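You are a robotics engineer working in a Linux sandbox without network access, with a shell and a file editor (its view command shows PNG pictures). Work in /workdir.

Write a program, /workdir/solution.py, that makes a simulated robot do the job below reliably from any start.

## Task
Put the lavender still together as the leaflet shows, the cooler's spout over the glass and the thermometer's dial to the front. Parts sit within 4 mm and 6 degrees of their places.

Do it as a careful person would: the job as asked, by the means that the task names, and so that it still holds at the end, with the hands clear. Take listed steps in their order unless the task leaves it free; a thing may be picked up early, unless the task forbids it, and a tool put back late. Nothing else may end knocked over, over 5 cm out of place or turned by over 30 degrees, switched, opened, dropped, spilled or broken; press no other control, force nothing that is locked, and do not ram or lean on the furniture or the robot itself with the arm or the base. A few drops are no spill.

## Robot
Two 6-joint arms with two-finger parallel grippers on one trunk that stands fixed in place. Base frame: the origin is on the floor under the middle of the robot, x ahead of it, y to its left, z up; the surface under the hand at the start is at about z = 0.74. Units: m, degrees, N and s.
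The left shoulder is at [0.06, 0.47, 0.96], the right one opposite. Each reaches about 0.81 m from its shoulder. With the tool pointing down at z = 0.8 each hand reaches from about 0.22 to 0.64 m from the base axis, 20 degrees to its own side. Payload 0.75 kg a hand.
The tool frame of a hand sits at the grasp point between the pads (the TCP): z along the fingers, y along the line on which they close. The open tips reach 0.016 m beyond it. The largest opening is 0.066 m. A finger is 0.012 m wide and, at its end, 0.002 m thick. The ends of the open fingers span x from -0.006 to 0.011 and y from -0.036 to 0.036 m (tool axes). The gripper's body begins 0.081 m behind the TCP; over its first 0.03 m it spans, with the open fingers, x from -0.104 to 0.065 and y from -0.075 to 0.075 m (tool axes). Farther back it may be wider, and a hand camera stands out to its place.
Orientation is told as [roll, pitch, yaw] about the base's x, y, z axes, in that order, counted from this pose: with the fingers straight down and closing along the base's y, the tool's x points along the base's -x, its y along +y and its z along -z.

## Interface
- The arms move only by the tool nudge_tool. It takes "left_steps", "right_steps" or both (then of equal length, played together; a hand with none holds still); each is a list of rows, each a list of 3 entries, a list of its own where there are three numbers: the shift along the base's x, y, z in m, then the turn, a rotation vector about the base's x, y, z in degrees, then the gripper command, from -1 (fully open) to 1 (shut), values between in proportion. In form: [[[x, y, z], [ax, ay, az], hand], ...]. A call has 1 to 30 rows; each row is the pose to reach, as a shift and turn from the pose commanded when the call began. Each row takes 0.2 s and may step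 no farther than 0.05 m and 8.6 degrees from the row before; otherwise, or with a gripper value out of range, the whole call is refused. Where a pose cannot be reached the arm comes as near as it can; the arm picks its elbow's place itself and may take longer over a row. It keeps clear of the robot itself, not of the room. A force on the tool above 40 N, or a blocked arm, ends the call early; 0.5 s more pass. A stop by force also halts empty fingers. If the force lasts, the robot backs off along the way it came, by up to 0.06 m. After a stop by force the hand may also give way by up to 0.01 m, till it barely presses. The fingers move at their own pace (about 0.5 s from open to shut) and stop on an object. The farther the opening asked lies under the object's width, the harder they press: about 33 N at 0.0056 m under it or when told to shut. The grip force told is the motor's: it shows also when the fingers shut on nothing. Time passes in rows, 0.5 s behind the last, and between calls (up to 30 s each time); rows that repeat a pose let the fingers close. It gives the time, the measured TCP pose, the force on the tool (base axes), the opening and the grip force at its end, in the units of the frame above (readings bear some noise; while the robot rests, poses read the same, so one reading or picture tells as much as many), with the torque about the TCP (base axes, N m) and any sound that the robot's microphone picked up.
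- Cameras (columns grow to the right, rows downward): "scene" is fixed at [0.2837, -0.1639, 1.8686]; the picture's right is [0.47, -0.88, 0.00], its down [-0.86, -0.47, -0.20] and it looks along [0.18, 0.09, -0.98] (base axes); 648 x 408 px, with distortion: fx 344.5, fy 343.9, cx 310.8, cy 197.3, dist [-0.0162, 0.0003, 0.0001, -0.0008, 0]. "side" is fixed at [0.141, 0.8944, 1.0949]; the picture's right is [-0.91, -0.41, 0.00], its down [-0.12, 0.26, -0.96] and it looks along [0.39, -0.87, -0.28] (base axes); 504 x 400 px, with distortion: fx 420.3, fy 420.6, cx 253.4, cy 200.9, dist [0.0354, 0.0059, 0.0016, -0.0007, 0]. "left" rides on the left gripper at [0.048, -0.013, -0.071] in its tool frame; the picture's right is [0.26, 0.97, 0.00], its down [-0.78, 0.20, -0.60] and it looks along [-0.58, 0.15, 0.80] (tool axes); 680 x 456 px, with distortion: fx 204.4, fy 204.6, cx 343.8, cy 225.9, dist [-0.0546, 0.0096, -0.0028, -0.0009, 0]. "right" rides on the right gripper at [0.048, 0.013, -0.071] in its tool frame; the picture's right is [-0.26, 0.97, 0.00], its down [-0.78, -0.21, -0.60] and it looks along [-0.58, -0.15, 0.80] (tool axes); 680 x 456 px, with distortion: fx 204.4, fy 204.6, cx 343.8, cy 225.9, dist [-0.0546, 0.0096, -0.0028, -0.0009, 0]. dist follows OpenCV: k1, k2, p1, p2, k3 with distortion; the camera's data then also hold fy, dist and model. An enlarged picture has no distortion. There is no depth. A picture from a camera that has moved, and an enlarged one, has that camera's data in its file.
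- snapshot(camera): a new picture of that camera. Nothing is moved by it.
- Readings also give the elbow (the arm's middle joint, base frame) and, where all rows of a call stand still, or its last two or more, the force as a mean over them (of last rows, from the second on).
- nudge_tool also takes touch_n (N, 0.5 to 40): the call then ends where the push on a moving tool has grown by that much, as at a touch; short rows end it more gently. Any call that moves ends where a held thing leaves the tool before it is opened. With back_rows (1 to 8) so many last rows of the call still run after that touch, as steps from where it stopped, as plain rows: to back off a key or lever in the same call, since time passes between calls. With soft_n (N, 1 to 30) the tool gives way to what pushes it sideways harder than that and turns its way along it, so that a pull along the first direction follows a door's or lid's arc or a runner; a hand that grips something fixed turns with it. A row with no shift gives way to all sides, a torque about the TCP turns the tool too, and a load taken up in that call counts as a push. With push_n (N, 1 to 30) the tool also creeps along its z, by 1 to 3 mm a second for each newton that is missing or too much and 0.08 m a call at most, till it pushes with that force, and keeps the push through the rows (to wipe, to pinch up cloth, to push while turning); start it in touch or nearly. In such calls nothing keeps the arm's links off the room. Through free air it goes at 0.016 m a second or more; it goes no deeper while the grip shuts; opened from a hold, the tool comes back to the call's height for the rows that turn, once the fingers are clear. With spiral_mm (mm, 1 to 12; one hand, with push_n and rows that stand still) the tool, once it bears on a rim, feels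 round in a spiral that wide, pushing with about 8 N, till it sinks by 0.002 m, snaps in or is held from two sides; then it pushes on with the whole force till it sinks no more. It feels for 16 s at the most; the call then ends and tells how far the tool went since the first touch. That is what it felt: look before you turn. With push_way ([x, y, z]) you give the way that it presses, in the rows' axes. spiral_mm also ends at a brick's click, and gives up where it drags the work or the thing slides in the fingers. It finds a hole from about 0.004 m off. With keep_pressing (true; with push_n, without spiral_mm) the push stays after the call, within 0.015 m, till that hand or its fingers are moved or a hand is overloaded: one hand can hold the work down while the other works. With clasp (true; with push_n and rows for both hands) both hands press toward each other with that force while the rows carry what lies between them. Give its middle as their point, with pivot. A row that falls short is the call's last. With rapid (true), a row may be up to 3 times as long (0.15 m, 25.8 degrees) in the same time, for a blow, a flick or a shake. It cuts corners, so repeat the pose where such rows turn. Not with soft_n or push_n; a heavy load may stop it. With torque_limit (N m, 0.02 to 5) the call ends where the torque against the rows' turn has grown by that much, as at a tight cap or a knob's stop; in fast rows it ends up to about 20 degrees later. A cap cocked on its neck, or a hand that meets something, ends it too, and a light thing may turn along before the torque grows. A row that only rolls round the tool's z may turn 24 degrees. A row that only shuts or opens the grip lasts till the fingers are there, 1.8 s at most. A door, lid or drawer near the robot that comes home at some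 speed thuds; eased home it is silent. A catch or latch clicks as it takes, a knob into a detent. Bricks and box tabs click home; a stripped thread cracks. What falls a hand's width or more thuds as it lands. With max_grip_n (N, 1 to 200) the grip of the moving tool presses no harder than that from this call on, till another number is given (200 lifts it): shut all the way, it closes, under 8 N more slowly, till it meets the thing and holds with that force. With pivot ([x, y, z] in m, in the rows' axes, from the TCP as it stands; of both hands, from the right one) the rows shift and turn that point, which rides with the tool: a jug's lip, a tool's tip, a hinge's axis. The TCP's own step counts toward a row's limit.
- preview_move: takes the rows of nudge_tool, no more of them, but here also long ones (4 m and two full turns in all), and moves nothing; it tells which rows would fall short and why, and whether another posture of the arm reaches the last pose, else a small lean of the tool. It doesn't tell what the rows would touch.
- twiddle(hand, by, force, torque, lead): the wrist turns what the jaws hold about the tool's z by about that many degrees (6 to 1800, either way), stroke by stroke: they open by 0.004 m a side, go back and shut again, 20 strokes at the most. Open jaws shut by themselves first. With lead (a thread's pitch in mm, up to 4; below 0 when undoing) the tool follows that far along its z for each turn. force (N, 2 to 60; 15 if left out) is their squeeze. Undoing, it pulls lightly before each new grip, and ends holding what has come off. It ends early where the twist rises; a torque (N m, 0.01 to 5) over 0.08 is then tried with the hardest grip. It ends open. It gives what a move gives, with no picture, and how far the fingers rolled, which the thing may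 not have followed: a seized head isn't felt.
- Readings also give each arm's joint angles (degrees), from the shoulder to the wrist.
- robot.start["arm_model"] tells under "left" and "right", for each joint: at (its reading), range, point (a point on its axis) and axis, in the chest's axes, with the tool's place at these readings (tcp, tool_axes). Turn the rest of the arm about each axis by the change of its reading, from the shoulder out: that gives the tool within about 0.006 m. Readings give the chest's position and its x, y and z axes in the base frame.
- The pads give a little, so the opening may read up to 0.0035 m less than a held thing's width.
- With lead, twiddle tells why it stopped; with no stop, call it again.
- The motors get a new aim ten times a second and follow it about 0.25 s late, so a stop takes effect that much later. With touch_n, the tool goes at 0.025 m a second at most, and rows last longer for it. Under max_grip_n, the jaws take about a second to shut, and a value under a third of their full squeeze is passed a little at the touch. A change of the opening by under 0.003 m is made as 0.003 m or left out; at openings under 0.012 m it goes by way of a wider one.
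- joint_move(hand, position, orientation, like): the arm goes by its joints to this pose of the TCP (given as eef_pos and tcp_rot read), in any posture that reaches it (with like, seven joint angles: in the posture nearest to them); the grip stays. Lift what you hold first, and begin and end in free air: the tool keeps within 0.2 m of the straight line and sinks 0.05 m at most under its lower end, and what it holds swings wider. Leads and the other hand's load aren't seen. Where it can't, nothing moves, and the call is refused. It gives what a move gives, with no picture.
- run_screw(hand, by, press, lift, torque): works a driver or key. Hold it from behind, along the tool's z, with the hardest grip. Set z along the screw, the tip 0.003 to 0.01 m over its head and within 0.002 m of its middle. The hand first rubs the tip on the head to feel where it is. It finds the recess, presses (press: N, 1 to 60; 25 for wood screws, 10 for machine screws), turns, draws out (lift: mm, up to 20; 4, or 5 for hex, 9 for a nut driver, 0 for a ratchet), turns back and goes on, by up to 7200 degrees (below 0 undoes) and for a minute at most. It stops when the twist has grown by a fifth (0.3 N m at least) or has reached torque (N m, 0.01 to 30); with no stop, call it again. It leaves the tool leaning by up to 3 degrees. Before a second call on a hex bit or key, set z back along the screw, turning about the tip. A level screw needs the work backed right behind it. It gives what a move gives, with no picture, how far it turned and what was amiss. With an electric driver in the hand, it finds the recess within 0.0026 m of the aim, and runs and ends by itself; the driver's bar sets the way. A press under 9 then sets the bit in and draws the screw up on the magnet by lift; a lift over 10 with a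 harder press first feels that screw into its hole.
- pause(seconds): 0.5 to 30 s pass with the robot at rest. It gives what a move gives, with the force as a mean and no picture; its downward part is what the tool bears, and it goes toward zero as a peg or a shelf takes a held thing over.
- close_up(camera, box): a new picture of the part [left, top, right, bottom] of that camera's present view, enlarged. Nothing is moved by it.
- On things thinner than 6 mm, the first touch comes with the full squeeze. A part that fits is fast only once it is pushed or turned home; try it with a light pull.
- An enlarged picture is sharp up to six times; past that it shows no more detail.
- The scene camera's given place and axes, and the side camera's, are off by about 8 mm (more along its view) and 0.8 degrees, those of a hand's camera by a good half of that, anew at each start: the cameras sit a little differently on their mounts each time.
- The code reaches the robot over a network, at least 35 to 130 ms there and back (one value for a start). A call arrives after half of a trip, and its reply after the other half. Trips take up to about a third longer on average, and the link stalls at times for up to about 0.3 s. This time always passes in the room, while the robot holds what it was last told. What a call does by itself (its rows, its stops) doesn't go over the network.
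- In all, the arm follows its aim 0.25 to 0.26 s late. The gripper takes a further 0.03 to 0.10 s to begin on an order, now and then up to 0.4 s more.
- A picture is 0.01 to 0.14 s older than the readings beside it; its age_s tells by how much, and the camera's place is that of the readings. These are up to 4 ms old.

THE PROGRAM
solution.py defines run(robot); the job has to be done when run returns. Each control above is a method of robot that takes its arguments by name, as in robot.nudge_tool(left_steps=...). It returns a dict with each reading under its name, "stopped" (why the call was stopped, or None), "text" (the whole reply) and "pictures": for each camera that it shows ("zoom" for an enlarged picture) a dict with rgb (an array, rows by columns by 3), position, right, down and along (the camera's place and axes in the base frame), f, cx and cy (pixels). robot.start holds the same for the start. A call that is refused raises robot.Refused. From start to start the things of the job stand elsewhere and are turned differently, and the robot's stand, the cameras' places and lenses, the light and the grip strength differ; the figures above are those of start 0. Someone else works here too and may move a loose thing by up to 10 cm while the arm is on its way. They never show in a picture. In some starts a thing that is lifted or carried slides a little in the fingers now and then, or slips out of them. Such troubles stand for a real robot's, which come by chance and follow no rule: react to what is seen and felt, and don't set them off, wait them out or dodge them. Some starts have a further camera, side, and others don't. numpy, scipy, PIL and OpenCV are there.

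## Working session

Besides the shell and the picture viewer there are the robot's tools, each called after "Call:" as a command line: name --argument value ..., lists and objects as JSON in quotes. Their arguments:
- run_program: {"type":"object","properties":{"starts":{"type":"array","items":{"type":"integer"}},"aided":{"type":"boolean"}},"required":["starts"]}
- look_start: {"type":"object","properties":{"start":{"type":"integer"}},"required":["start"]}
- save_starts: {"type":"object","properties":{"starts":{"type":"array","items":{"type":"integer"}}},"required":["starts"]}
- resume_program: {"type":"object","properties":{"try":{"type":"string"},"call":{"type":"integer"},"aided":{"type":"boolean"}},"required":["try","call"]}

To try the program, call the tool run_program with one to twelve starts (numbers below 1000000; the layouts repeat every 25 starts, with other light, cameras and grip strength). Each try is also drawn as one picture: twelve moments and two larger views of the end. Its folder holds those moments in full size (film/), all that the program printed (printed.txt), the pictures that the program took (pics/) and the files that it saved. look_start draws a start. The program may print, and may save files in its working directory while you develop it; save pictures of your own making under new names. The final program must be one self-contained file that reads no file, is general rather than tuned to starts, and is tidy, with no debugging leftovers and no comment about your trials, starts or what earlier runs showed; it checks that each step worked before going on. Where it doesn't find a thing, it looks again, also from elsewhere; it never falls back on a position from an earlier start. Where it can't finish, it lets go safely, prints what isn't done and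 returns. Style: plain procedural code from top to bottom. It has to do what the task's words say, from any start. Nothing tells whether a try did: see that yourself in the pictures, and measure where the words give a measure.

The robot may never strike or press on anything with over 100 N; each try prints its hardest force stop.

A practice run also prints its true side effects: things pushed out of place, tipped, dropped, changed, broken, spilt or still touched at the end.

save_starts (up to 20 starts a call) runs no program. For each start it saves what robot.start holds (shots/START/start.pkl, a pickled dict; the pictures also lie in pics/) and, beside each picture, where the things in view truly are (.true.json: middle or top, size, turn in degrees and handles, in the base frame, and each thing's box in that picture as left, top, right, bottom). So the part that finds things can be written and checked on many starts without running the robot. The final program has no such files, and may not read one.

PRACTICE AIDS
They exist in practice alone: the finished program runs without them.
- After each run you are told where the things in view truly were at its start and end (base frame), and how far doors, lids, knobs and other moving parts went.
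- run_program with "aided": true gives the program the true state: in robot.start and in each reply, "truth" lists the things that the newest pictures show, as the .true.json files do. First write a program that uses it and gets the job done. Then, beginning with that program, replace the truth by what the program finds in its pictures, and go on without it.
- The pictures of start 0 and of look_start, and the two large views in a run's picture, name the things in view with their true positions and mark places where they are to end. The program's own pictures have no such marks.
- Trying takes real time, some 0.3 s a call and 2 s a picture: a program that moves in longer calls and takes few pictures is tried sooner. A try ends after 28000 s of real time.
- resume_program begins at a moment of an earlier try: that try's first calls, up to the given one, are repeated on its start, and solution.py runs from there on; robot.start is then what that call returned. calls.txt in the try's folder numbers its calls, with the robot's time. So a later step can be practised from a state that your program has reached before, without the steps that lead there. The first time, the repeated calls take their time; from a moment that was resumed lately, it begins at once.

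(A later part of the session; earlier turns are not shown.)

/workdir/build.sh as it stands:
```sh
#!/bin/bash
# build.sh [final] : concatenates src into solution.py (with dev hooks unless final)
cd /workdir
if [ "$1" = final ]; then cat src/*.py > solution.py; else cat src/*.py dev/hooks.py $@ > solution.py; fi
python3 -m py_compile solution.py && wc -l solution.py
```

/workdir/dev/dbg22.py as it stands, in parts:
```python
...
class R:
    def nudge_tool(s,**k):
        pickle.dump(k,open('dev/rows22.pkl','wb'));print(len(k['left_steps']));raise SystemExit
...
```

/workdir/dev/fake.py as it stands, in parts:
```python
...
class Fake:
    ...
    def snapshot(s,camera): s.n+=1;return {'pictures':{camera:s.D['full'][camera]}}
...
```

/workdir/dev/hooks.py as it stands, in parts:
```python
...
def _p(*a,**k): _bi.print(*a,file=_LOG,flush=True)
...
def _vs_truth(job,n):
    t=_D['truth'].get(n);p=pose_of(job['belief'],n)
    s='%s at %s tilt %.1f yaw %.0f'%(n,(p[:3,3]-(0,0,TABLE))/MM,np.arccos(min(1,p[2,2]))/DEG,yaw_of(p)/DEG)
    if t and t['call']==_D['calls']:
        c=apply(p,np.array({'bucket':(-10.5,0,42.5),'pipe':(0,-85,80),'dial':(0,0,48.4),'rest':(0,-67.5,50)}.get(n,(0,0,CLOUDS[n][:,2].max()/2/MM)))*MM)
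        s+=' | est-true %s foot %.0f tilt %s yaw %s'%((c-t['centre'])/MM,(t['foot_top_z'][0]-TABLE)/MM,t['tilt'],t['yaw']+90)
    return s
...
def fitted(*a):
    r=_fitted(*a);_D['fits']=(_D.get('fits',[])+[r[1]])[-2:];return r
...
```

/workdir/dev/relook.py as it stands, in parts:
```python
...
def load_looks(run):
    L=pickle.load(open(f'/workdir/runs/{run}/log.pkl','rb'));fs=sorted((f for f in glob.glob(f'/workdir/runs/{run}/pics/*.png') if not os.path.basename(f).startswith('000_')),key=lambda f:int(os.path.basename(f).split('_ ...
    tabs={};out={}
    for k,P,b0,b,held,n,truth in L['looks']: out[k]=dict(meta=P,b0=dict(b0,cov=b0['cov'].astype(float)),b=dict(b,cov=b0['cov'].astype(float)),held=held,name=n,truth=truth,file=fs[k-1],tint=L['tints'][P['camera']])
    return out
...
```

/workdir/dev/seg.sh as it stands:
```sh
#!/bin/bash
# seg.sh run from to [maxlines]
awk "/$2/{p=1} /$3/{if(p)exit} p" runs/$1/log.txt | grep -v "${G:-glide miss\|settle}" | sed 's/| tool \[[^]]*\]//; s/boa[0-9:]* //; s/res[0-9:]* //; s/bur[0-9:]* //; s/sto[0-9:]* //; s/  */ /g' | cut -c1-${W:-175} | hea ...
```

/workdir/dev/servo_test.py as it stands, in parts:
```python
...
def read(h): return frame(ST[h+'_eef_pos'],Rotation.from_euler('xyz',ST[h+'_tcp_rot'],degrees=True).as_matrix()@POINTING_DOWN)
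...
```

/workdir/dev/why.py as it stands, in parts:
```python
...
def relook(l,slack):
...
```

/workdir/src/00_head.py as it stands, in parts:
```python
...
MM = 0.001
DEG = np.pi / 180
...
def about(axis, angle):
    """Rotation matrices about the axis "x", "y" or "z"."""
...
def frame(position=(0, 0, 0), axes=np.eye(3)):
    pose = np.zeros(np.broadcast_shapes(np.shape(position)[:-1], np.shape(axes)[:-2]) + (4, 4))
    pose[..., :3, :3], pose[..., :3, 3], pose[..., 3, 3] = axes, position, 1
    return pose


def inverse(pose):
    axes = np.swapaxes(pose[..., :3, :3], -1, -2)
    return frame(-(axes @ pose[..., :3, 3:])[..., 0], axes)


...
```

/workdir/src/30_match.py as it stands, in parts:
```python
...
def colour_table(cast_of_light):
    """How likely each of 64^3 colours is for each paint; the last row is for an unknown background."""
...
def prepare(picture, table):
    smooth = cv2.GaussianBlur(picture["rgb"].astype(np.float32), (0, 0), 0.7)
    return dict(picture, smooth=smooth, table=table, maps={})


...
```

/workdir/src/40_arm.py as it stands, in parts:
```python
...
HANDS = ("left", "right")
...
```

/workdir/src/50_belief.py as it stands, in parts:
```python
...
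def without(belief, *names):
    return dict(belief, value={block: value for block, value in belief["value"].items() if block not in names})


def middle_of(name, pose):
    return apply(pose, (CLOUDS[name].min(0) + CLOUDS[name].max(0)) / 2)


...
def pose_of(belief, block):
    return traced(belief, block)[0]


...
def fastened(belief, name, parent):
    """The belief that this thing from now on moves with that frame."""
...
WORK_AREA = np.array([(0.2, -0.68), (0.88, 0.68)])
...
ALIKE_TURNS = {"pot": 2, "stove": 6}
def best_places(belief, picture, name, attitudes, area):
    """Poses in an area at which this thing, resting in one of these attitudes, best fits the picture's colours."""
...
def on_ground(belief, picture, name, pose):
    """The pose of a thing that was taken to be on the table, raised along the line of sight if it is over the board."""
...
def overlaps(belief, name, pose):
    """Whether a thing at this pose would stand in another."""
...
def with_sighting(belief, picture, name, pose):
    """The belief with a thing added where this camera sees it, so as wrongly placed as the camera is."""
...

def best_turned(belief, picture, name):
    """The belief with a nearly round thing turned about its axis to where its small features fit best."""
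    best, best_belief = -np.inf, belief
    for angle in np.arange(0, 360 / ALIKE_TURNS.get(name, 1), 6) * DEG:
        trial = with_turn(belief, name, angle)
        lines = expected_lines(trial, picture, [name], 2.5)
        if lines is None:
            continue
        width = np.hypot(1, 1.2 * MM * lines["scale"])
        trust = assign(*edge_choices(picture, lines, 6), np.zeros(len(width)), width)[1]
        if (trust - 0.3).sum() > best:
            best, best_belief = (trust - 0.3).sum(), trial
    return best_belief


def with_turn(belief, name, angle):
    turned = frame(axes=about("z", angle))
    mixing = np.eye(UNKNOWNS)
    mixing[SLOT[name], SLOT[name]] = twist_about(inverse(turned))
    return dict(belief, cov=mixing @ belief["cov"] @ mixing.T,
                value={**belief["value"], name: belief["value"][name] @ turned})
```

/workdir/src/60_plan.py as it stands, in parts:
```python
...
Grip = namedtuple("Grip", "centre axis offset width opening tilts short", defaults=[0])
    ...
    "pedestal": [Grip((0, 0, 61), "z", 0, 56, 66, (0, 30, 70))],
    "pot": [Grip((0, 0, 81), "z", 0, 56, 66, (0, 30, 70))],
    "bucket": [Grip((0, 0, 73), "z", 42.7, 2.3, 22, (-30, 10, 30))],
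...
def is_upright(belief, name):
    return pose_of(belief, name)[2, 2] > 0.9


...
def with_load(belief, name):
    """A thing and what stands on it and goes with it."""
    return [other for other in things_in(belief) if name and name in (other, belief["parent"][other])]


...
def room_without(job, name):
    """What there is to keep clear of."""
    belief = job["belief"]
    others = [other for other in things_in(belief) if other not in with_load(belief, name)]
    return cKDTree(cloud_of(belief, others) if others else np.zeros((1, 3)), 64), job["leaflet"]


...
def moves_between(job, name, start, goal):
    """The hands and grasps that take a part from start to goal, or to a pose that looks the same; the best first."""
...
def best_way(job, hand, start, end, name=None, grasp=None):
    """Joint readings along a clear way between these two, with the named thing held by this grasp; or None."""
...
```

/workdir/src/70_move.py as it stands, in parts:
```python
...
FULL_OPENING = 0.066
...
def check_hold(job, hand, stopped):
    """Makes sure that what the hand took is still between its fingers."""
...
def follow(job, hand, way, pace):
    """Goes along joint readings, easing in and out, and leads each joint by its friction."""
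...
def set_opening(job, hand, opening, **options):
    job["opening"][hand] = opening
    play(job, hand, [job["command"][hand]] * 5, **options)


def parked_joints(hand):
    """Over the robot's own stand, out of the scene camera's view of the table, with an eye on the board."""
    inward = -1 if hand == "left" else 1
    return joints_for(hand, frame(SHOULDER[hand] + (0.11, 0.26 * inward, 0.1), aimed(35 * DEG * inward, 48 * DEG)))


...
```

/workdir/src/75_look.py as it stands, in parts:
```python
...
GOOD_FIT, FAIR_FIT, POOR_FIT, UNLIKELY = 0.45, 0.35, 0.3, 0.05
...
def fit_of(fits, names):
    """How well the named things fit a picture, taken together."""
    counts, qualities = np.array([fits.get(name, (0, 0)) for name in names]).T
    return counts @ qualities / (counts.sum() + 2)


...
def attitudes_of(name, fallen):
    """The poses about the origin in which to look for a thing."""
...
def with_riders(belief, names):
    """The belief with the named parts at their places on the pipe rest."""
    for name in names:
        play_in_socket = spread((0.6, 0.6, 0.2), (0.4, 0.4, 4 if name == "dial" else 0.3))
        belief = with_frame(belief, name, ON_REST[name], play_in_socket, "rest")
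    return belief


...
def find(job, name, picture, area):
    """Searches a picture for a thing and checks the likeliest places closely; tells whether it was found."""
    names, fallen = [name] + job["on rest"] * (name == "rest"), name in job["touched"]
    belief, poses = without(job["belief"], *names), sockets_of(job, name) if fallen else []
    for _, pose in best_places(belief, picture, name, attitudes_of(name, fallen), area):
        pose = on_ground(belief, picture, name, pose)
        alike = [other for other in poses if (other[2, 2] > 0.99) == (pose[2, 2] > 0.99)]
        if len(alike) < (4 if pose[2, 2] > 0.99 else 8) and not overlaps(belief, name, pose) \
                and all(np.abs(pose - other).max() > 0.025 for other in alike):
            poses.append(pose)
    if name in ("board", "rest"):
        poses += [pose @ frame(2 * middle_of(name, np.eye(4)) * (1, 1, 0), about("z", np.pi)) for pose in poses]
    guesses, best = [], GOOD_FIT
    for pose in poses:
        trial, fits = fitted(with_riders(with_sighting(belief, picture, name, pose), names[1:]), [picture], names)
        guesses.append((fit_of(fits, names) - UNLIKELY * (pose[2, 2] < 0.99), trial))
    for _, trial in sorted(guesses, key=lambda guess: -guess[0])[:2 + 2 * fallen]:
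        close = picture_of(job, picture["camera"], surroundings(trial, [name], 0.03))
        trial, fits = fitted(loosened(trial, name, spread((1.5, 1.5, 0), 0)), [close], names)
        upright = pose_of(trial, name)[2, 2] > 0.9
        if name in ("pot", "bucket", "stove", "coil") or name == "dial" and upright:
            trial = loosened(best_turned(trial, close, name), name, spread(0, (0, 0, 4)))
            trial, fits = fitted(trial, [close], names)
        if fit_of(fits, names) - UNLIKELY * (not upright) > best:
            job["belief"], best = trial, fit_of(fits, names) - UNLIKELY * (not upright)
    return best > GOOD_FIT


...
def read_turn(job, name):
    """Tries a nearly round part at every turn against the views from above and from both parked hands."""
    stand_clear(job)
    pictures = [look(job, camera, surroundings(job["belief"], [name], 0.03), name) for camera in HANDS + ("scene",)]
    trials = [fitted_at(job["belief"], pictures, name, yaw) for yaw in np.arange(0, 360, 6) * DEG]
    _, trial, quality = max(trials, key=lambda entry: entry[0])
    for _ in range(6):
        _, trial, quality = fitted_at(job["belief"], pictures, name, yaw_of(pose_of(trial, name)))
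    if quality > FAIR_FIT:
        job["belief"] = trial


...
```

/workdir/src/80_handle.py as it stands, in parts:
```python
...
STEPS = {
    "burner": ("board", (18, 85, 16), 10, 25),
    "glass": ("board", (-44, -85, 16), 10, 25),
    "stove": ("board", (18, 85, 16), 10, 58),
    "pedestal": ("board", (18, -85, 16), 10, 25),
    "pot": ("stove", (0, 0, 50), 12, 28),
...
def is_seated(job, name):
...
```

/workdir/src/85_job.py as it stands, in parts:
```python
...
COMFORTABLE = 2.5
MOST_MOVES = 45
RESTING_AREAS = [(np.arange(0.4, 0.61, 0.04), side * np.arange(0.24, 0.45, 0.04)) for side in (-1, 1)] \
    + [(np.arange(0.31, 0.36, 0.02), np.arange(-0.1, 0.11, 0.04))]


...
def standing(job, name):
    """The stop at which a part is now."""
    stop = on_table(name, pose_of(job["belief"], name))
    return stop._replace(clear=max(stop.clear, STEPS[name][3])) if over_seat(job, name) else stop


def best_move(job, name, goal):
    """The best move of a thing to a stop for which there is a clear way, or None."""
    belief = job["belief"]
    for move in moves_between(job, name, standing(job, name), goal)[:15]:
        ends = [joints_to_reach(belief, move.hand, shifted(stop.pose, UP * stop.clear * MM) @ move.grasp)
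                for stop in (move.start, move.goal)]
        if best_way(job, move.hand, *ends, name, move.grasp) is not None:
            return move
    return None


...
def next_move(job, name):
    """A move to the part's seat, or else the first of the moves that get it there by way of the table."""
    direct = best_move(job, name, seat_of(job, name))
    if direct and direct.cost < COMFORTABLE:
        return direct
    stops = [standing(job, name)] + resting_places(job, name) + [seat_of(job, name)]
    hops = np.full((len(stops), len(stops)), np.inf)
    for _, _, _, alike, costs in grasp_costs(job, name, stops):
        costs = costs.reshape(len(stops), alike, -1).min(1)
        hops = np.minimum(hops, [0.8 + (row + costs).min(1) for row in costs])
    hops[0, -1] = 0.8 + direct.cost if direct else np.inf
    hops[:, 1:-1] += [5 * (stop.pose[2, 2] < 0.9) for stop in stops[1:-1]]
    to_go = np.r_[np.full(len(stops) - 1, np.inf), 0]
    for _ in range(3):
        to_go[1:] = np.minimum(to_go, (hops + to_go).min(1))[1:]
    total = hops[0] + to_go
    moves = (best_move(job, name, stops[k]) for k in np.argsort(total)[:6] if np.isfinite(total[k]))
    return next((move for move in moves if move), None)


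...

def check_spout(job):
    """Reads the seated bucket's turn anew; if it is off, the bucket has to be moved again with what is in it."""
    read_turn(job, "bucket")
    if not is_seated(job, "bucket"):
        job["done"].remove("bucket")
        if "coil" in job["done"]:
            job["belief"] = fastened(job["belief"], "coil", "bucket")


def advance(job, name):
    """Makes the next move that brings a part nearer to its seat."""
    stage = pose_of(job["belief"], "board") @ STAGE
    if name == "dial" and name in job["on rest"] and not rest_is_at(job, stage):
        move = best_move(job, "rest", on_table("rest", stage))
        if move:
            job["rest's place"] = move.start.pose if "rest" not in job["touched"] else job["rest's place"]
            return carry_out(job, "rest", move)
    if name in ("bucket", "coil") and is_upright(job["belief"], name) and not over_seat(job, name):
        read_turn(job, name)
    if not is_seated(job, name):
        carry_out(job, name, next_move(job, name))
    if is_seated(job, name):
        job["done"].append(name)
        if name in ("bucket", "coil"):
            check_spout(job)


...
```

```bash
cd /workdir; python3 - <<'EOF'
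import pickle
L=pickle.load(open('runs/023_start42/log.pkl','rb'))['looks']
for l in L:
    if l[0] in(250,251,252,253,254,255,257,258,272):
        T=l[-1];print(l[0],*[(n,T[n]['call'],T[n]['centre'],T[n]['tilt'],T[n]['yaw']) for n in('stove','pot','column','sieve','dome')])
EOF
sed -n 483,493p runs/023_start42/calls.txt | cut -c1-260; python3 dev/relook.py 023_start42 - 253 255 252r 254r
```

```text
250 ('stove', 482, [0.531, 0.085, 0.785], 0, -30.0) ('pot', 482, [0.53, 0.085, 0.85], 0, -90.0) ('column', 482, [0.53, 0.086, 0.911], 0, -41.0) ('sieve', 482, [0.529, 0.084, 0.926], 0, -45.0) ('dome', 482, [0.531, 0.085, 0.985], 1, -80.0)
251 ('stove', 483, [0.531, 0.085, 0.785], 0, -30.0) ('pot', 483, [0.53, 0.085, 0.85], 0, -90.0) ('column', 483, [0.53, 0.086, 0.911], 0, -41.0) ('sieve', 483, [0.529, 0.084, 0.926], 0, -45.0) ('dome', 483, [0.531, 0.085, 0.985], 1, -80.0)
252 ('stove', 487, [0.531, 0.085, 0.785], 0, -30.0) ('pot', 487, [0.53, 0.085, 0.85], 0, -90.0) ('column', 487, [0.531, 0.085, 0.911], 0, -42.0) ('sieve', 487, [0.53, 0.084, 0.926], 0, -46.0) ('dome', 487, [0.531, 0.086, 0.971], 1, -80.0)
253 ('stove', 488, [0.531, 0.085, 0.785], 0, -30.0) ('pot', 488, [0.53, 0.085, 0.85], 0, -90.0) ('column', 488, [0.531, 0.085, 0.911], 0, -42.0) ('sieve', 488, [0.53, 0.084, 0.926], 0, -46.0) ('dome', 488, [0.531, 0.086, 0.971], 1, -80.0)
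254 ('stove', 491, [0.531, 0.086, 0.785], 0, -30.0) ('pot', 491, [0.531, 0.086, 0.85], 0, -96.0) ('column', 491, [0.532, 0.085, 0.911], 0, -45.0) ('sieve', 491, [0.533, 0.084, 0.926], 0, -53.0) ('dome', 491, [0.532, 0.086, 0.971], 0, -81.0)
255 ('stove', 492, [0.531, 0.086, 0.785], 0, -30.0) ('pot', 492, [0.531, 0.086, 0.85], 0, -96.0) ('column', 492, [0.532, 0.085, 0.911], 0, -45.0) ('sieve', 492, [0.533, 0.084, 0.926], 0, -53.0) ('dome', 492, [0.532, 0.086, 0.971], 0, -81.0)
257 ('stove', 498, [0.531, 0.086, 0.785], 0, -30.0) ('pot', 498, [0.531, 0.086, 0.85], 0, -96.0) ('column', 498, [0.532, 0.085, 0.911], 0, -45.0) ('sieve', 498, [0.533, 0.084, 0.926], 0, -53.0) ('dome', 498, [0.532, 0.086, 0.971], 0, -81.0)
258 ('stove', 500, [0.531, 0.086, 0.785], 0, -30.0) ('pot', 500, [0.531, 0.086, 0.85], 0, -96.0) ('column', 500, [0.532, 0.085, 0.911], 0, -45.0) ('sieve', 500, [0.533, 0.084, 0.926], 0, -53.0) ('dome', 500, [0.532, 0.086, 0.971], 0, -81.0)
272 ('stove', 530, [0.531, 0.086, 0.785], 0, -30.0) ('pot', 530, [0.531, 0.086, 0.85], 0, -96.0) ('column', 530, [0.532, 0.085, 0.911], 0, -45.0) ('sieve', 530, [0.533, 0.084, 0.926], 0, -53.0) ('dome', 530, [0.531, 0.086, 0.971], 0, -80.0)
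483 775.1 s close_up
484 777.2 s nudge_tool
485 778.4 s nudge_tool
486 780.8 s nudge_tool
487 780.8 s snapshot
488 781.1 s close_up
489 784.5 s nudge_tool
490 787.8 s nudge_tool
491 787.9 s snapshot
492 788.2 s close_up
493 788.8 s snapshot
```

View /workdir/v/a.png

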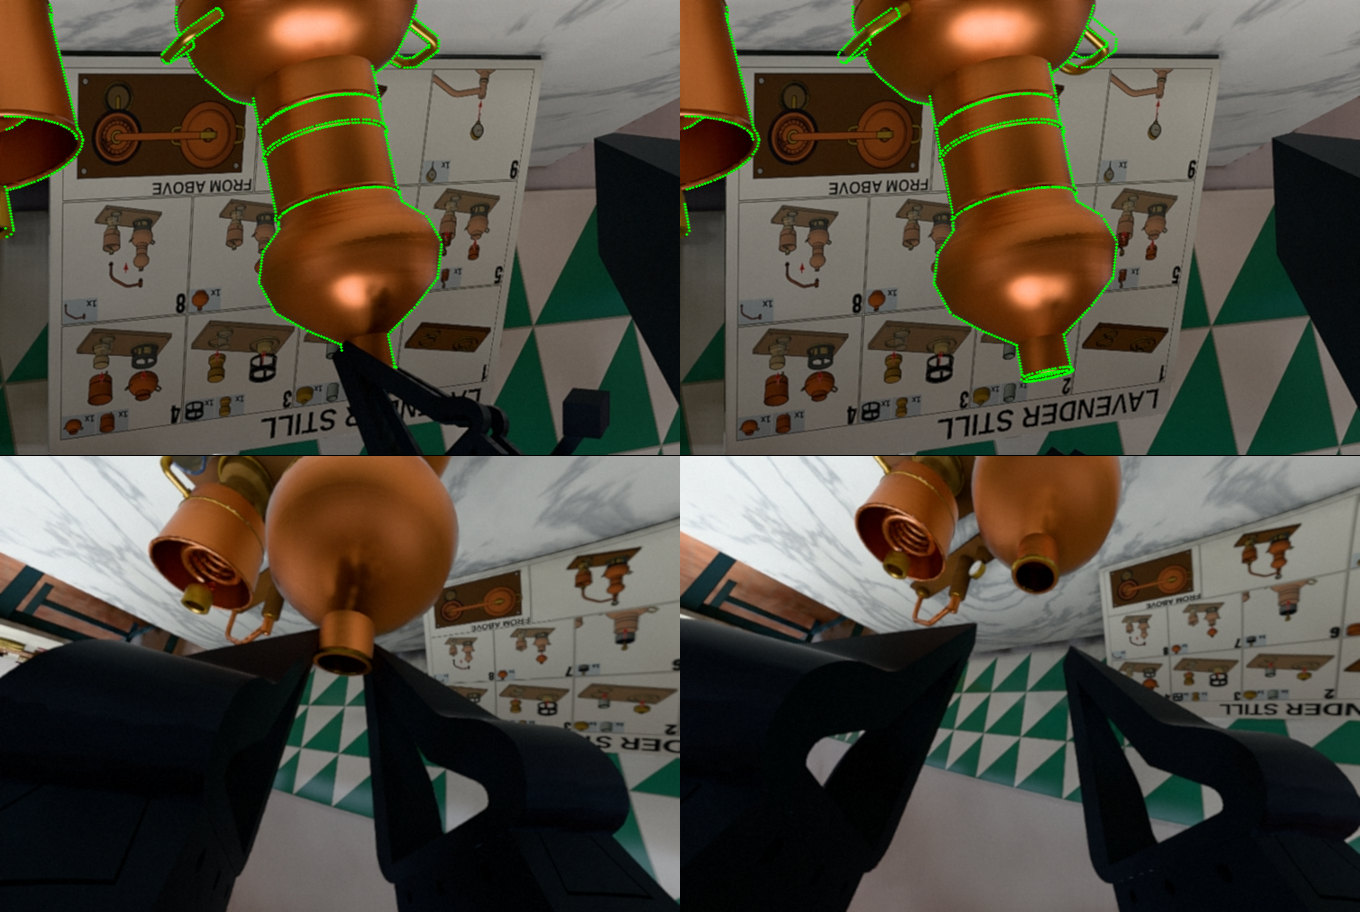

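```bash
cd /workdir; cat > dev/wobble.py <<'EOF'
import pickle,glob,sys,numpy as np
O=['burner','glass','stove','pedestal','pot','bucket','column','coil','sieve','dome','pipe','dial','rest']
for r in sys.argv[1:]:
  for d in sorted(glob.glob('runs/%s_start*'%r)):
    L=pickle.load(open(d+'/log.pkl','rb'))['looks'];out=[]
    for a,b in zip(L,L[1:]):
        n=b[5]
        if n is None: continue
        ch=[]
        for m in O[:O.index(n)]:
            if m in a[-1] and m in b[-1] and m!=a[5]:
                A,B=a[-1][m],b[-1][m];dy=(B['yaw']-A['yaw']+180)%360-180
                if abs(dy)>=2 or B['tilt']>1: ch.append('%s%+d%s'%(m[:3],dy,'t%d'%B['tilt'] if B['tilt']>1 else ''))
        ph=('H' if any(a[4].values()) else '-')+('H' if any(b[4].values()) else '-')
        if ch: out.append('%d %s %s %s'%(b[0],n,ph,','.join(ch)))
    print(d[5:],' | '.join(out))
EOF
python3 dev/wobble.py 022 023; python3 dev/wobble.py 020 | cut -c1-200
```

```text
022_start27 257 rest HH dia+9
022_start31 254 rest HH dia+13
022_start38 237 rest HH dia-15
022_start47 225 rest HH dia-20
023_start30 246 rest HH dia-2
023_start33 224 rest HH dia-5
023_start39 224 rest HH dia-9
023_start40 
023_start41 264 rest HH dia+6
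023_start42 254 dome H- pot-6,col-3,sie-7 | 276 rest HH dia-6
023_start44 230 rest HH dia-28
023_start45 225 rest HH dia-21
023_start46 224 rest HH dia+14
023_start48 225 rest HH dia-12
023_start49 231 rest HH dia+20
023_start61 156 column H- pot+2 | 254 rest HH dia-26
020_start26 244 rest HH dia+22
020_start27 161 coil HH buc+0t9 | 162 coil HH buc+1t11 | 163 coil HH buc+0t10 | 164 coil HH buc+0t10 | 165 coil HH buc-3t3 | 222 coil HH ped+0t2,buc+0t2 | 245 coil HH buc-1t3 | 246 coil HH buc-1t3 | 2
020_start28 209 rest HH dia-30
020_start29 162 rest HH dia-20t4 | 163 rest HH dia-1t3 | 164 rest HH dia-4
020_start31 137 coil HH ped+0t2,buc+0t2 | 200 rest HH dia+13
020_start32 119 coil HH ped+0t3,buc+0t3 | 157 dome HH col+0t2,sie+0t2 | 161 dome HH col+0t5,sie+0t5 | 194 rest HH dia+6
020_start34 177 rest -H dia+0t3 | 178 rest HH dia+21t6 | 179 rest HH dia-1t4 | 180 rest HH dia+0t2
020_start35 115 coil HH ped+1t2,buc+0t2 | 119 coil HH ped+1t2,buc+0t2 | 178 rest HH dia+4
020_start37 
020_start38 
020_start43 166 rest HH dia-30t2
020_start47 173 coil HH buc+0t6 | 174 coil HH buc+0t3 | 205 coil HH buc-1t5 | 206 coil HH buc+0t3 | 207 coil HH buc+0t2 | 208 coil HH buc+0t2 | 210 coil HH ped+0t3,buc+0t3 | 245 coil HH ped-1t3,buc-1t
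```

```bash
cd /workdir; cat > solution.py <<'EOF'
import time
def show(robot,tag):
    r=robot.snapshot(camera='right')
    print(tag,[(t['name'][-4:],t['centre'],t['tilt'],t['yaw']) for t in r['truth'] if t['name'] in('still pot','still column','lavender sieve','onion dome')])
def run(robot):
    show(robot,'start')
    time.sleep(1.9);show(robot,'slept')
    g=1-2*42/66
    r=robot.nudge_tool(left_steps=[[[0,0,0],[0,0,0],g]]*5);print(r['left_eef_pos'],r['left_width'],r['left_contact_force']);show(robot,'opened')
    time.sleep(1.5);show(robot,'slept')
EOF
```

```text
(no output)
```

Call:
resume_program --try "runs/023_start42" --call 488 --aided true

```text
start 42: the program ran to its end; ended at 787 s after 5 calls; force stops 0; side effects: none; picture: runs/024_start42/film.png
truly, at the start (base frame, m): spirit burner middle [0.656, 0.361, 0.761], turned -77.0 degrees; stove ring middle [0.336, 0.39, 0.769], turned -92.0 degrees; still pot middle [0.435, 0.26, 0.784], turned -2.0 degrees; still column middle [0.481, 0.389, 0.765], turned -60.0 degrees; lavender sieve middle [0.521, -0.446, 0.771], turned -95.0 degrees; onion dome middle [0.629, 0.26, 0.783], turned -89.0 degrees; catch glass middle [0.595, -0.45, 0.766], turned -52.0 degrees; cooler pedestal middle [0.55, -0.353, 0.777], turned -67.0 degrees; cooler bucket middle [0.5, -0.227, 0.782], turned -95.0 degrees; cooling coil middle [0.352, -0.365, 0.792], turned -59.0 degrees; swan neck pipe middle [0.673, -0.244, 0.821], turned -83.0 degrees; dial thermometer middle [0.657, -0.114, 0.788], turned -83.0 degrees; pipe rest middle [0.671, -0.226, 0.79], turned -83.0 degrees
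truly, at the end (base frame, m): spirit burner middle [0.53, 0.085, 0.777], turned -87.0 degrees; stove ring middle [0.531, 0.086, 0.785], turned -30.0 degrees; still pot middle [0.531, 0.086, 0.85], turned -96.0 degrees; still column middle [0.532, 0.085, 0.911], turned -45.0 degrees; lavender sieve middle [0.533, 0.084, 0.926], turned -53.0 degrees; onion dome middle [0.532, 0.086, 0.971], turned -81.0 degrees; catch glass middle [0.469, -0.084, 0.782], turned -43.0 degrees; cooler pedestal middle [0.531, -0.085, 0.793], turned -68.0 degrees; cooler bucket middle [0.521, -0.084, 0.867], turned -90.0 degrees; cooling coil middle [0.532, -0.084, 0.887], turned -87.0 degrees; swan neck pipe middle [0.673, -0.244, 0.821], turned -83.0 degrees; dial thermometer middle [0.657, -0.114, 0.788], turned -83.0 degrees; pipe rest middle [0.671, -0.226, 0.79], turned -83.0 degrees; leaflet middle [0.872, 0.288, 0.873], turned -88.0 degrees
start [(' pot', [0.53, 0.085, 0.85], 0, -90.0), ('lumn', [0.531, 0.085, 0.911], 0, -42.0), ('ieve', [0.53, 0.084, 0.926], 0, -46.0), ('dome', [0.531, 0.086, 0.971], 1, -80.0)]
slept [(' pot', [0.531, 0.086, 0.85], 0, -96.0), ('lumn', [0.532, 0.085, 0.911], 0, -45.0), ('ieve', [0.533, 0.084, 0.926], 0, -53.0), ('dome', [0.531, 0.085, 0.973], 1, -81.0)]
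[0.5351, 0.0838, 1.0106] 0.0418 [1.1, -1.6, 0.9]
opened [(' pot', [0.531, 0.086, 0.85], 0, -96.0), ('lumn', [0.532, 0.085, 0.911], 0, -45.0), ('ieve', [0.533, 0.084, 0.926], 0, -53.0), ('dome', [0.532, 0.086, 0.971], 0, -81.0)]
slept [(' pot', [0.531, 0.086, 0.85], 0, -96.0), ('lumn', [0.532, 0.085, 0.911], 0, -45.0), ('ieve', [0.533, 0.084, 0.926], 0, -53.0), ('dome', [0.532, 0.086, 0.971], 0, -81.0)]
```

```bash
cd /workdir; cat > solution.py <<'EOF'
import time
def show(robot,tag):
    r=robot.snapshot(camera='right')
    print(r['t'],r['left_eef_pos'],r['left_width'],r['left_contact_force'],[(t['centre'][2],t['tilt'],int(t['yaw'])) for t in r['truth'] if t['name'] in('still pot','still column','lavender sieve','onion dome')])
def run(robot):
    for k in range(14):
        show(robot,'start');time.sleep(0.03)
EOF
```

```text
(no output)
```

Call:
resume_program --try "runs/023_start42" --call 488 --aided true

```text
start 42: the program crashed; ended at 781 s after 1 calls; force stops 0; side effects: al helmet is still touched; picture: runs/025_start42/film.png
truly, at the start (base frame, m): spirit burner middle [0.656, 0.361, 0.761], turned -77.0 degrees; stove ring middle [0.336, 0.39, 0.769], turned -92.0 degrees; still pot middle [0.435, 0.26, 0.784], turned -2.0 degrees; still column middle [0.481, 0.389, 0.765], turned -60.0 degrees; lavender sieve middle [0.521, -0.446, 0.771], turned -95.0 degrees; onion dome middle [0.629, 0.26, 0.783], turned -89.0 degrees; catch glass middle [0.595, -0.45, 0.766], turned -52.0 degrees; cooler pedestal middle [0.55, -0.353, 0.777], turned -67.0 degrees; cooler bucket middle [0.5, -0.227, 0.782], turned -95.0 degrees; cooling coil middle [0.352, -0.365, 0.792], turned -59.0 degrees; swan neck pipe middle [0.673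, -0.244, 0.821], turned -83.0 degrees; dial thermometer middle [0.657, -0.114, 0.788], turned -83.0 degrees; pipe rest middle [0.671, -0.226, 0.79], turned -83.0 degrees
truly, at the end (base frame, m): spirit burner middle [0.53, 0.085, 0.777], turned -87.0 degrees; stove ring middle [0.531, 0.085, 0.785], turned -30.0 degrees; still pot middle [0.53, 0.085, 0.85], turned -90.0 degrees; still column middle [0.531, 0.085, 0.911], turned -42.0 degrees; onion dome middle [0.531, 0.086, 0.971], turned -80.0 degrees; catch glass middle [0.469, -0.084, 0.782], turned -43.0 degrees; cooler pedestal middle [0.531, -0.085, 0.793], turned -68.0 degrees; cooler bucket middle [0.521, -0.084, 0.867], turned -90.0 degrees; cooling coil middle [0.532, -0.084, 0.887], turned -87.0 degrees; swan neck pipe middle [0.673, -0.244, 0.821], turned -83.0 degrees; dial thermometer middle [0.657, -0.114, 0.788], turned -83.0 degrees; pipe rest middle [0.671, -0.226, 0.79], turned -83.0 degrees; leaflet middle [0.872, 0.288, 0.873], turned -88.0 degrees
Traceback (most recent call last):
  File "solution.py", line 7, in run
    show(robot,'start');time.sleep(0.03)
    ~~~~^^^^^^^^^^^^^^^
  File "solution.py", line 4, in show
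    print(r['t'],r['left_eef_pos'],r['left_width'],r['left_contact_force'],[(t['centre'][2],t['tilt'],int(t['yaw'])) for t in r['truth'] if t['name'] in('still pot','still column','lavender sieve','onion dome')])
          ~^^^^^
KeyError: 't'
```

```bash
cd /workdir; cat > solution.py <<'EOF'
def run(robot):
    for k in range(6):
        p=robot.pause(seconds=0.5);r=robot.snapshot(camera='right')
        print(p['t'],p['left_eef_pos'],p['left_width'],p['left_contact_force'],p['left_gripper_force'],[(t['centre'][2],t['tilt'],int(t['yaw'])) for t in r['truth'] if t['name'] in('still pot','still column','lavender sieve','onion dome')])
EOF
```

```text
(no output)
```

Call:
resume_program --try "runs/023_start42" --call 488 --aided true

```text
start 42: the program ran to its end; ended at 788 s after 12 calls; force stops 0; side effects: al helmet is still touched; picture: runs/026_start42/film.png
truly, at the start (base frame, m): spirit burner middle [0.656, 0.361, 0.761], turned -77.0 degrees; stove ring middle [0.336, 0.39, 0.769], turned -92.0 degrees; still pot middle [0.435, 0.26, 0.784], turned -2.0 degrees; still column middle [0.481, 0.389, 0.765], turned -60.0 degrees; lavender sieve middle [0.521, -0.446, 0.771], turned -95.0 degrees; onion dome middle [0.629, 0.26, 0.783], turned -89.0 degrees; catch glass middle [0.595, -0.45, 0.766], turned -52.0 degrees; cooler pedestal middle [0.55, -0.353, 0.777], turned -67.0 degrees; cooler bucket middle [0.5, -0.227, 0.782], turned -95.0 degrees; cooling coil middle [0.352, -0.365, 0.792], turned -59.0 degrees; swan neck pipe middle [0.673, -0.244, 0.821], turned -83.0 degrees; dial thermometer middle [0.657, -0.114, 0.788], turned -83.0 degrees; pipe rest middle [0.671, -0.226, 0.79], turned -83.0 degrees
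truly, at the end (base frame, m): spirit burner middle [0.53, 0.085, 0.777], turned -87.0 degrees; stove ring middle [0.531, 0.086, 0.785], turned -30.0 degrees; still pot middle [0.531, 0.086, 0.85], turned -96.0 degrees; still column middle [0.532, 0.085, 0.911], turned -45.0 degrees; onion dome middle [0.531, 0.085, 0.973], turned -81.0 degrees; catch glass middle [0.469, -0.084, 0.782], turned -43.0 degrees; cooler pedestal middle [0.531, -0.085, 0.793], turned -68.0 degrees; cooler bucket middle [0.521, -0.084, 0.867], turned -90.0 degrees; cooling coil middle [0.532, -0.084, 0.887], turned -87.0 degrees; swan neck pipe middle [0.673, -0.244, 0.821], turned -83.0 degrees; dial thermometer middle [0.657, -0.114, 0.788], turned -83.0 degrees; pipe rest middle [0.671, -0.226, 0.79], turned -83.0 degrees; leaflet middle [0.872, 0.288, 0.873], turned -88.0 degrees
782.2 [0.5348, 0.0833, 1.0105] 0.0206 [-2.4, 2.6, -2.7] 30.3 [(0.85, 0, -96), (0.911, 0, -45), (0.973, 1, -81)]
783.3 [0.5348, 0.0833, 1.0106] 0.0206 [-1.9, 2.6, -2.9] 29.7 [(0.85, 0, -96), (0.911, 0, -45), (0.973, 1, -81)]
784.5 [0.5348, 0.0833, 1.0107] 0.0206 [-2.7, 1.8, -2.7] 29.6 [(0.85, 0, -96), (0.911, 0, -45), (0.973, 1, -81)]
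785.6 [0.5348, 0.0833, 1.0107] 0.0206 [-2.2, 3.2, -2.5] 30.5 [(0.85, 0, -96), (0.911, 0, -45), (0.973, 1, -81)]
786.8 [0.5348, 0.0833, 1.0108] 0.0206 [-1.8, 1.8, -3.1] 29.9 [(0.85, 0, -96), (0.911, 0, -45), (0.973, 1, -81)]
787.9 [0.5349, 0.0832, 1.0109] 0.0206 [-2.3, 1.9, -3.5] 29.8 [(0.85, 0, -96), (0.911, 0, -45), (0.973, 1, -81)]
```

```bash
cd /workdir; ./build.sh >/dev/null; for s in 30 40 61; do echo == $s; grep -B7 -A8 "MISHAP.*slipped" runs/023_start$s/log.txt | grep -v "look[0-9]\|settle\|take_stock\|free_hands\|STOPPED" | sed 's/trim.*//; s/  */ /g' | cut -c1-130; done; grep -h "MISHAP.*slipped" runs/01[5-9]*/log.txt runs/020*/log.txt 2>/dev/null | awk '{printf "%s:%s ",$2,$4}'
```

```text
== 30
 refind 204 near 0.82 far 0.82
 pot at [396.5 254.5 0.1] tilt 0.0 yaw 59 | est-true [11.5 1.6 0.1] foot 0 tilt 0 yaw 60.0
 opening 0.0 -> 54.4 force 32.6
[197 600s] forget pot
 MISHAP 197 the pot slipped out of the fingers
 opening 20.0 -> 20.2 force 0.1
 glide miss [-0.7 -0.5 -0.5] F [3.4, -3.7, 0.0]
 opening 66.0 -> 65.9 force 0.0
 find pot True pot at [380.1 221.6 67.3] tilt 120.6 yaw 64 | est-true [13.6 1.6 0.9] foot 0 tilt 0 yaw 58.0
[207 632s] go_to_see
== 40
 refind 185 near 0.81 far 0.81
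 pot at [368.3 232.9 0.1] tilt 0.0 yaw 128 | est-true [-0.7 3.9 0.1] foot 0 tilt 0 yaw 128.0
 opening 0.0 -> 54.3 force 28.3
[189 549s] forget pot
 MISHAP 189 the pot slipped out of the fingers
 opening 20.0 -> 20.1 force 0.0
 glide miss [-0.8 -0.8 -2.8] F [5.4, -1.2, -0.9]
 opening 66.0 -> 66.0 force 0.0
 find pot True pot at [356.4 209.6 70.8] tilt 126.0 yaw 155 | est-true [5.1 3.9 1. ] foot 0 tilt 0 yaw 131.0
[199 580s] go_to_see
== 61
 refind 180 near 0.82 far 0.82
 pot at [413.4 259.1 0. ] tilt 0.0 yaw 96 | est-true [ 9.4 -3.9 0. ] foot 0 tilt 0 yaw 96.0
 opening 0.0 -> 55.4 force 27.0
[187 543s] forget pot
 MISHAP 187 the pot slipped out of the fingers
 opening 20.0 -> 20.2 force 0.2
 glide miss [-1.8 0.3 -4.4] F [2.1, -0.7, -2.1]
 opening 66.0 -> 65.5 force 0.1
 find pot True pot at [383.3 252. 76.4] tilt 131.5 yaw 141 | est-true [13.5 -2.8 3.3] foot 0 tilt 0 yaw 83.0
[197 573s] go_to_see
--
 glide miss [-0.1 0.6 -1.6] F [0.8, -1.4, -3.1]
 refind 138 near 0.63 far 0.63 inhand [-0. 0.2 -0.6] [-0.2 -0.2 0.1]
 sieve at [310.4 -18.9 33.4] tilt 0.8 yaw 10 | est-true [ 9.3 -6.5 -0.8] foot 33 tilt 0 yaw 7.0
[380 1194s] put sieve
[382 1199s] forget sieve
 MISHAP 382 the sieve slipped out of the fingers
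 opening 20.0 -> 20.2 force 0.1
 glide miss [-1.4 -0.9 -1.6] F [-2.7, 2.0, -2.4]
 opening 66.0 -> 65.9 force 0.0
 find sieve True sieve at [411.5 -43.1 -0. ] tilt 0.0 yaw -0 | est-true [ 9.5 -6.1 -0.2] foot 0 tilt 0 yaw 14.0
[392 1217s] go_to_see
304:sieve 237:coil 54:burner 85:burner 289:coil 477:rest 
```

```bash
cd /workdir; for d in runs/023_start* runs/022_start*; do echo -n "${d:5} "; awk '/\] take /{n=$4} /plan/{p=$0} /opening 0.0/{if(n=="pot"){split(p,a," "); printf "%s %s %s w%s f%s | ",a[4],a[5],a[6],$4,$6}} END{print ""}' $d/log.txt; done; G=xxxx dev/seg.sh 023_start40 "forget pot" "put pot" 30 | sed 's/trim.*//'
```

```text
023_start30 az19 t25 r0 w54.4 f32.6 | az17 t24 r0 w54.4 f33.1 | 
023_start33 az88 t34 r0 w54.6 f22.8 | 
023_start39 az29 t19 r0 w54.4 f33.2 | 
023_start40 az-142 t35 r0 w54.3 f28.3 | az-138 t34 r0 w54.3 f29.2 | 
023_start41 az19 t20 r0 w54.2 f28.9 | 
023_start42 az37 t25 r0 w55.7 f30.4 | 
023_start44 az-124 t25 r0 w54.4 f29.0 | 
023_start45 az-169 t29 r0 w55.8 f26.1 | 
023_start46 az-148 t34 r0 w54.2 f33.3 | 
023_start48 az-165 t35 r0 w54.4 f22.3 | 
023_start49 az68 t35 r0 w54.5 f33.0 | 
023_start61 az-164 t29 r0 w55.4 f27.0 | az83 t34 r0 w55.4 f27.0 | 
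022_start27 az43 t25 r0 w55.8 f21.6 | 
022_start31 az-161 t30 r0 w55.7 f21.6 | 
022_start38 az33 t25 r0 w55.6 f30.1 | 
022_start47 az-160 t34 r0 w54.3 f33.1 | 
[189 549s] forget pot
 MISHAP 189 the pot slipped out of the fingers
[189 549s] free_hands
 opening 20.0 -> 20.1 force 0.0
 glide miss [-0.8 -0.8 -2.8] F [5.4, -1.2, -0.9]
 opening 66.0 -> 66.0 force 0.0
[193 558s] take_stock
 find pot True pot at [356.4 209.6 70.8] tilt 126.0 yaw 155 | est-true [5.1 3.9 1. ] foot 0 tilt 0 yaw 131.0
[199 580s] go_to_see
 look111 left col9:49 dom43:77 pip17:65 dia15:56 
 find pot True pot at [374.3 237.6 0. ] tilt 0.0 yaw 131 | est-true [1.3 3.6 0. ] foot 0 tilt 0 yaw 131.0
[206 603s] search_with_hands
 seated pot False [-156.6 149.8 -66. ]
[206 606s] take pot
 plan left 1.2 az-138 t34 r0 -> az-89 t34 r0 stove [530.6 87.5 806.2]
 look116 left col93:58 dom47:78 
 refind 135 near 0.85 far 0.84
 pot at [373.9 236.9 0.3] tilt 0.1 yaw 131 | est-true [0.9 2.9 0.3] foot 0 tilt 0 yaw 131.0
 glide miss [-1.1 0.8 -1.1] F [-0.2, 0.3, -0.2]
 settle 0: 1.3,-1.0 -> 1.3,-1.0 
 look117 left col80:57 dom49:72 
 refind 154 near 0.85 far 0.85
 pot at [373.9 237. 0.5] tilt 0.2 yaw 131 | est-true [0.9 3.1 0.5] foot 0 tilt 0 yaw 131.0
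 glide miss [-0.3 0.4 -0.1] F [-3.1, 0.7, -0.3]
 settle 0: 0.5,-0.1 -> 0.5,-0.1 
 look118 left col57:65 dom26:86 
 refind 188 near 0.81 far 0.81
 pot at [373.6 237.1 0.5] tilt 0.2 yaw 131 | est-true [0.7 3.2 0.5] foot 0 tilt 0 yaw 131.0
 settle 0: 0.5,0.2 -> 0.5,0.2 
 opening 0.0 -> 54.3 force 29.2
```

```bash
cd /workdir; ls runs/023_start40/pics | sed -n '200,232p' | tr '\n' ' '; cat > dev/dbg_slip.py <<'EOF'
exec(open('/workdir/dev/relook.py').read().split("\nif __name__")[0])
run,k,name,back=sys.argv[1],int(sys.argv[2]),sys.argv[3],int(sys.argv[4])
L=load_looks(run);l=L[k];prev=L[max(j for j in L if j<k)]
fs=sorted((f for f in glob.glob(f'/workdir/runs/{run}/pics/*.png') if not os.path.basename(f).startswith('000_')),key=lambda f:int(os.path.basename(f).split('_')[0]))
tint=pickle.load(open(f'/workdir/runs/{run}/log.pkl','rb'))['tints']['scene']
f=fs[k-1-back];print(f)
m=json.load(open(f[:-4]+'.json'));print(m.keys())
P=prepare(dict(m,camera='scene',rgb=cv2.imread(f)[...,::-1].copy()),colour_table(tint))
b=without(l['b0'],name);b=dict(b,joints={h:parked_joints(h) for h in HANDS})
poses=[]
for sc,pose in best_places(b,P,name,attitudes_of(name,True),WORK_AREA):
    pose=on_ground(b,P,name,pose)
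    alike=[o for o in poses if (o[2,2]>.99)==(pose[2,2]>.99)]
    if len(alike)<(4 if pose[2,2]>.99 else 8) and not overlaps(b,name,pose) and all(np.abs(pose-o).max()>.025 for o in alike):
        poses.append(pose);t,fits=fitted(with_sighting(b,P,name,pose),[P],[name])
        print('%.2f'%sc,middle_of(name,pose)/MM,'%.2f'%pose[2,2],fits)
EOF
python3 dev/dbg_slip.py 023_start40 111 pot 5
```

```text
197_zoom.png 201_right.json 201_right.png 202_zoom.json 202_zoom.png 206_right.json 206_right.png 207_zoom.json 207_zoom.png 208_scene.json 208_scene.png 211_left.json 211_left.png 214_left.json 214_left.png 216_left.json 216_left.png 225_scene.json 225_scene.png 226_scene.json 226_scene.png 227_zoom.json 227_zoom.png 228_zoom.json 228_zoom.png 229_zoom.json 229_zoom.png 230_zoom.json 230_zoom.png 232_left.json 232_left.png 233_zoom.json 233_zoom.png /workdir/runs/023_start40/pics/226_scene.png
dict_keys(['position', 'right', 'down', 'along', 'f', 'cx', 'cy', 'fy', 'dist', 'model', 'age_s'])
0.56 [371.1  236.82 786.53] -0.52 {'pot': (np.int64(38), np.float64(0.7304417766379766))}
0.55 [380.62 235.38 786.53] -0.52 {'pot': (np.int64(36), np.float64(0.6981624389172446))}
0.53 [379.99 236.19 786.53] -0.52 {'pot': (np.int64(37), np.float64(0.6714985899752279))}
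0.52 [374.51 226.42 786.53] -0.52 {'pot': (np.int64(37), np.float64(0.6161620945328057))}
0.52 [374.9  227.37 786.53] -0.52 {'pot': (np.int64(39), np.float64(0.668618940915985))}
0.52 [372.   227.97 784.  ] -1.00 {'pot': (np.int64(34), np.float64(0.6876451747092793))}
0.52 [372.12 236.96 786.53] -0.52 {'pot': (np.int64(36), np.float64(0.6475999491226742))}
0.51 [380.94 234.4  786.53] -0.52 {'pot': (np.int64(37), np.float64(0.6929861206150351))}
0.43 [372.   239.98 784.  ] 1.00 {'pot': (np.int64(40), np.float64(0.581711247062546))}
0.12 [836.   167.98 784.  ] 1.00 {'pot': (np.int64(39), np.float64(0.27050301765253965))}
0.12 [486.   387.98 784.  ] 1.00 {'pot': (np.int64(36), np.float64(0.17821373409042815))}
0.11 [538.   369.98 784.  ] 1.00 {'pot': (np.int64(33), np.float64(0.056020879492129))}
```

```bash
cd /workdir; python3 - <<'EOF'
def sub(path, old, new):
    s=open(path).read()
    assert s.count(old)==1,(path,old[:60],s.count(old))
    open(path,'w').write(s.replace(old,new))
L='src/75_look.py'
sub(L,'''    guesses, best = [], GOOD_FIT
    for pose in poses:
        trial, fits = fitted(with_riders(with_sighting(belief, picture, name, pose), names[1:]), [picture], names)
        guesses.append((fit_of(fits, names) - UNLIKELY * (pose[2, 2] < 0.99), trial))
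    for _, trial in sorted(guesses, key=lambda guess: -guess[0])[:2 + 2 * fallen]:
''','''    guesses = [fitted(with_riders(with_sighting(belief, picture, name, pose), names[1:]), [picture], names)
               for pose in poses]
    trials, best = [trial for trial, _ in sorted(guesses, key=lambda guess: -fit_of(guess[1], names))], GOOD_FIT
    lying = [trial for trial in trials if not is_upright(trial, name)]
    for trial in [trial for trial in trials if is_upright(trial, name)][:2] + lying[:3]:
''')
sub(L,'upright = pose_of(trial, name)[2, 2] > 0.9','upright = is_upright(trial, name)')
sub(L,'for yaw in np.arange(0, 360, 6) * DEG]','for yaw in turns_of(name)]')
B='src/50_belief.py'
sub(B,'''def best_turned(''','''def turns_of(name):
    return np.arange(0, 360 / ALIKE_TURNS.get(name, 1), 6) * DEG


def best_turned(''')
sub(B,'for angle in np.arange(0, 360 / ALIKE_TURNS.get(name, 1), 6) * DEG:','for angle in turns_of(name):')
J='src/85_job.py'
s=open(J).read()
a=s.index('def check_spout(');b=s.index('def advance(')
s=s[:a]+'''def check_turn(job, name):
    """Reads a seated part's turn anew; if it is off, the part has to be set right with all that it bears."""
    read_turn(job, name)
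    if not is_seated(job, name):
        job["done"].remove(name)
        for other in job["done"]:
            if other in BORNE[name]:
                job["belief"] = fastened(job["belief"], other, name)


'''+s[b:]
open(J,'w').write(s)
sub(J,'''        if name in ("bucket", "coil"):
            check_spout(job)
''','''        for other in CHECKED_AFTER.get(name, ()):
            check_turn(job, other)
''')
sub(J,'''MOST_MOVES = 45
''','''MOST_MOVES = 45
BORNE = {"pot": ("column", "sieve", "dome"), "bucket": ("coil",)}
CHECKED_AFTER = {"bucket": ("bucket",), "dome": ("pot", "bucket")}
''')
sub(J,'''    belief = job["belief"]
    for move in moves_between(job, name, standing(job, name), goal)[:15]:
''','''    belief, stops = job["belief"], (standing(job, name), goal)
    if goal.support and len(with_load(belief, name)) > 1:
        stops = [stop._replace(entry=3, clear=3) for stop in stops]
    for move in moves_between(job, name, *stops)[:15]:
''')
sub(J,'''    if direct and direct.cost < COMFORTABLE:
''','''    if direct and direct.cost < COMFORTABLE or len(with_load(job["belief"], name)) > 1:
''')
sub(J,'''"""The best move of a thing to a stop for which there is a clear way, or None."""''','''"""The best move of a thing to a stop that has a clear way, or None; a laden part is barely lifted."""''')
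sub('src/60_plan.py','"pot": [Grip((0, 0, 81), "z", 0, 56, 66, (0, 30, 70))]','"pot": [Grip((0, 0, 81), "z", 0, 56, 66, (0, 30, 90))]')
EOF
cat > dev/t_laden.py <<'EOF'
exec(open('/workdir/dev/relook.py').read().split("\nif __name__")[0])
for f in sorted(glob.glob('/workdir/src/8*.py')): pass
for run in sys.argv[1:]:
    L=load_looks(run);l=[l for l in L.values() if l['name']=='pipe'][0]
    for n in('pot','bucket'):
      for a in(-9,9):
        b=dict(l['b0'],joints={h:parked_joints(h) for h in HANDS})
        for o in BORNE[n]: b=fastened(b,o,n)
        b=with_turn(b,n,a*DEG)
        job=dict(belief=b,leaflet=.8,done=[m for m in list(STEPS)[:10] if m!=n],held=dict.fromkeys(HANDS),opening=dict.fromkeys(HANDS,FULL_OPENING))
        m=next_move(job,n);f=lambda t:'az%d t%d r%d x%.1f'%(np.arctan2(t[1,2],t[0,2])/DEG,np.arccos(-t[2,2])/DEG,np.arcsin(t[2,1])/DEG,t[2,0])
        print(run,n,a,m and (m.hand,round(m.cost,1),f(m.start.pose@m.grasp),f(m.goal.pose@m.grasp)))
EOF
python3 dev/t_laden.py 023_start42 023_start40
```

```text
023_start42 pot -9 ('left', np.float64(2.0), 'az-89 t55 r0 x-0.8', 'az-80 t55 r0 x-0.8')
023_start42 pot 9 ('left', np.float64(2.0), 'az-81 t55 r0 x-0.8', 'az-90 t54 r0 x-0.8')
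023_start42 bucket -9 ('right', np.float64(1.8), 'az20 t30 r0 x-0.5', 'az29 t30 r0 x-0.5')
023_start42 bucket 9 ('right', np.float64(1.8), 'az38 t30 r0 x-0.5', 'az29 t30 r0 x-0.5')
023_start40 pot -9 ('left', np.float64(2.1), 'az-88 t55 r0 x-0.8', 'az-80 t55 r0 x-0.8')
023_start40 pot 9 ('left', np.float64(2.1), 'az-80 t55 r0 x-0.8', 'az-90 t55 r0 x-0.8')
023_start40 bucket -9 ('right', np.float64(1.4), 'az31 t30 r0 x-0.5', 'az39 t30 r0 x-0.5')
023_start40 bucket 9 ('right', np.float64(1.4), 'az49 t30 r0 x-0.5', 'az39 t30 r0 x-0.5')
```

```bash
cd /workdir; cat > dev/inject.py <<'EOF'

# ======== fault injection (dev only)
_I={}
_seat_of=seat_of
def seat_of(job,name):
    s=_seat_of(job,name)
    if _I['turn'] and name in('pot','bucket') and 'dome' not in job['done']: s=s._replace(pose=s.pose@frame(axes=about('z',_I['turn']*DEG)))
    return s
_travel=travel
def travel(job,hand,joints):
    name=job['held'][hand]
    if name in _I['drop']:
        f=_I['drop'].pop(name);b=job['belief']
        way=best_way(job,hand,b['joints'][hand],joints,name,inverse(b['value'][name]))
        if way is not None and f>2: follow(job,hand,way[:f],0.028)
        _p('   INJECT drop',name,f,_vs_truth(job,name))
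        set_opening(job,hand,min(FULL_OPENING,b['width'][hand]+0.008));set_opening(job,hand,0)
        check_hold(job,hand,'left the tool')
    return _travel(job,hand,joints)
_run2=run
def run(robot):
    r=np.random.default_rng(int(abs(robot.start['left_eef_pos'][0])*1e4)+int(abs(robot.start['right_eef_pos'][1])*1e4))
    _I['turn']=int(r.choice([0,8,-8]))
    names=list(r.choice(['burner','stove','pedestal','bucket','column','coil','sieve','dome','rest'],2,replace=False))+[r.choice(['pipe','dial'])]
    _I['drop']={str(n):int(r.choice([0,0,5,7,9])) for n in names}
    print(_I);_p(_I)
    _run2(robot)
EOF
./build.sh dev/inject.py
```

```text
2008 solution.py
```

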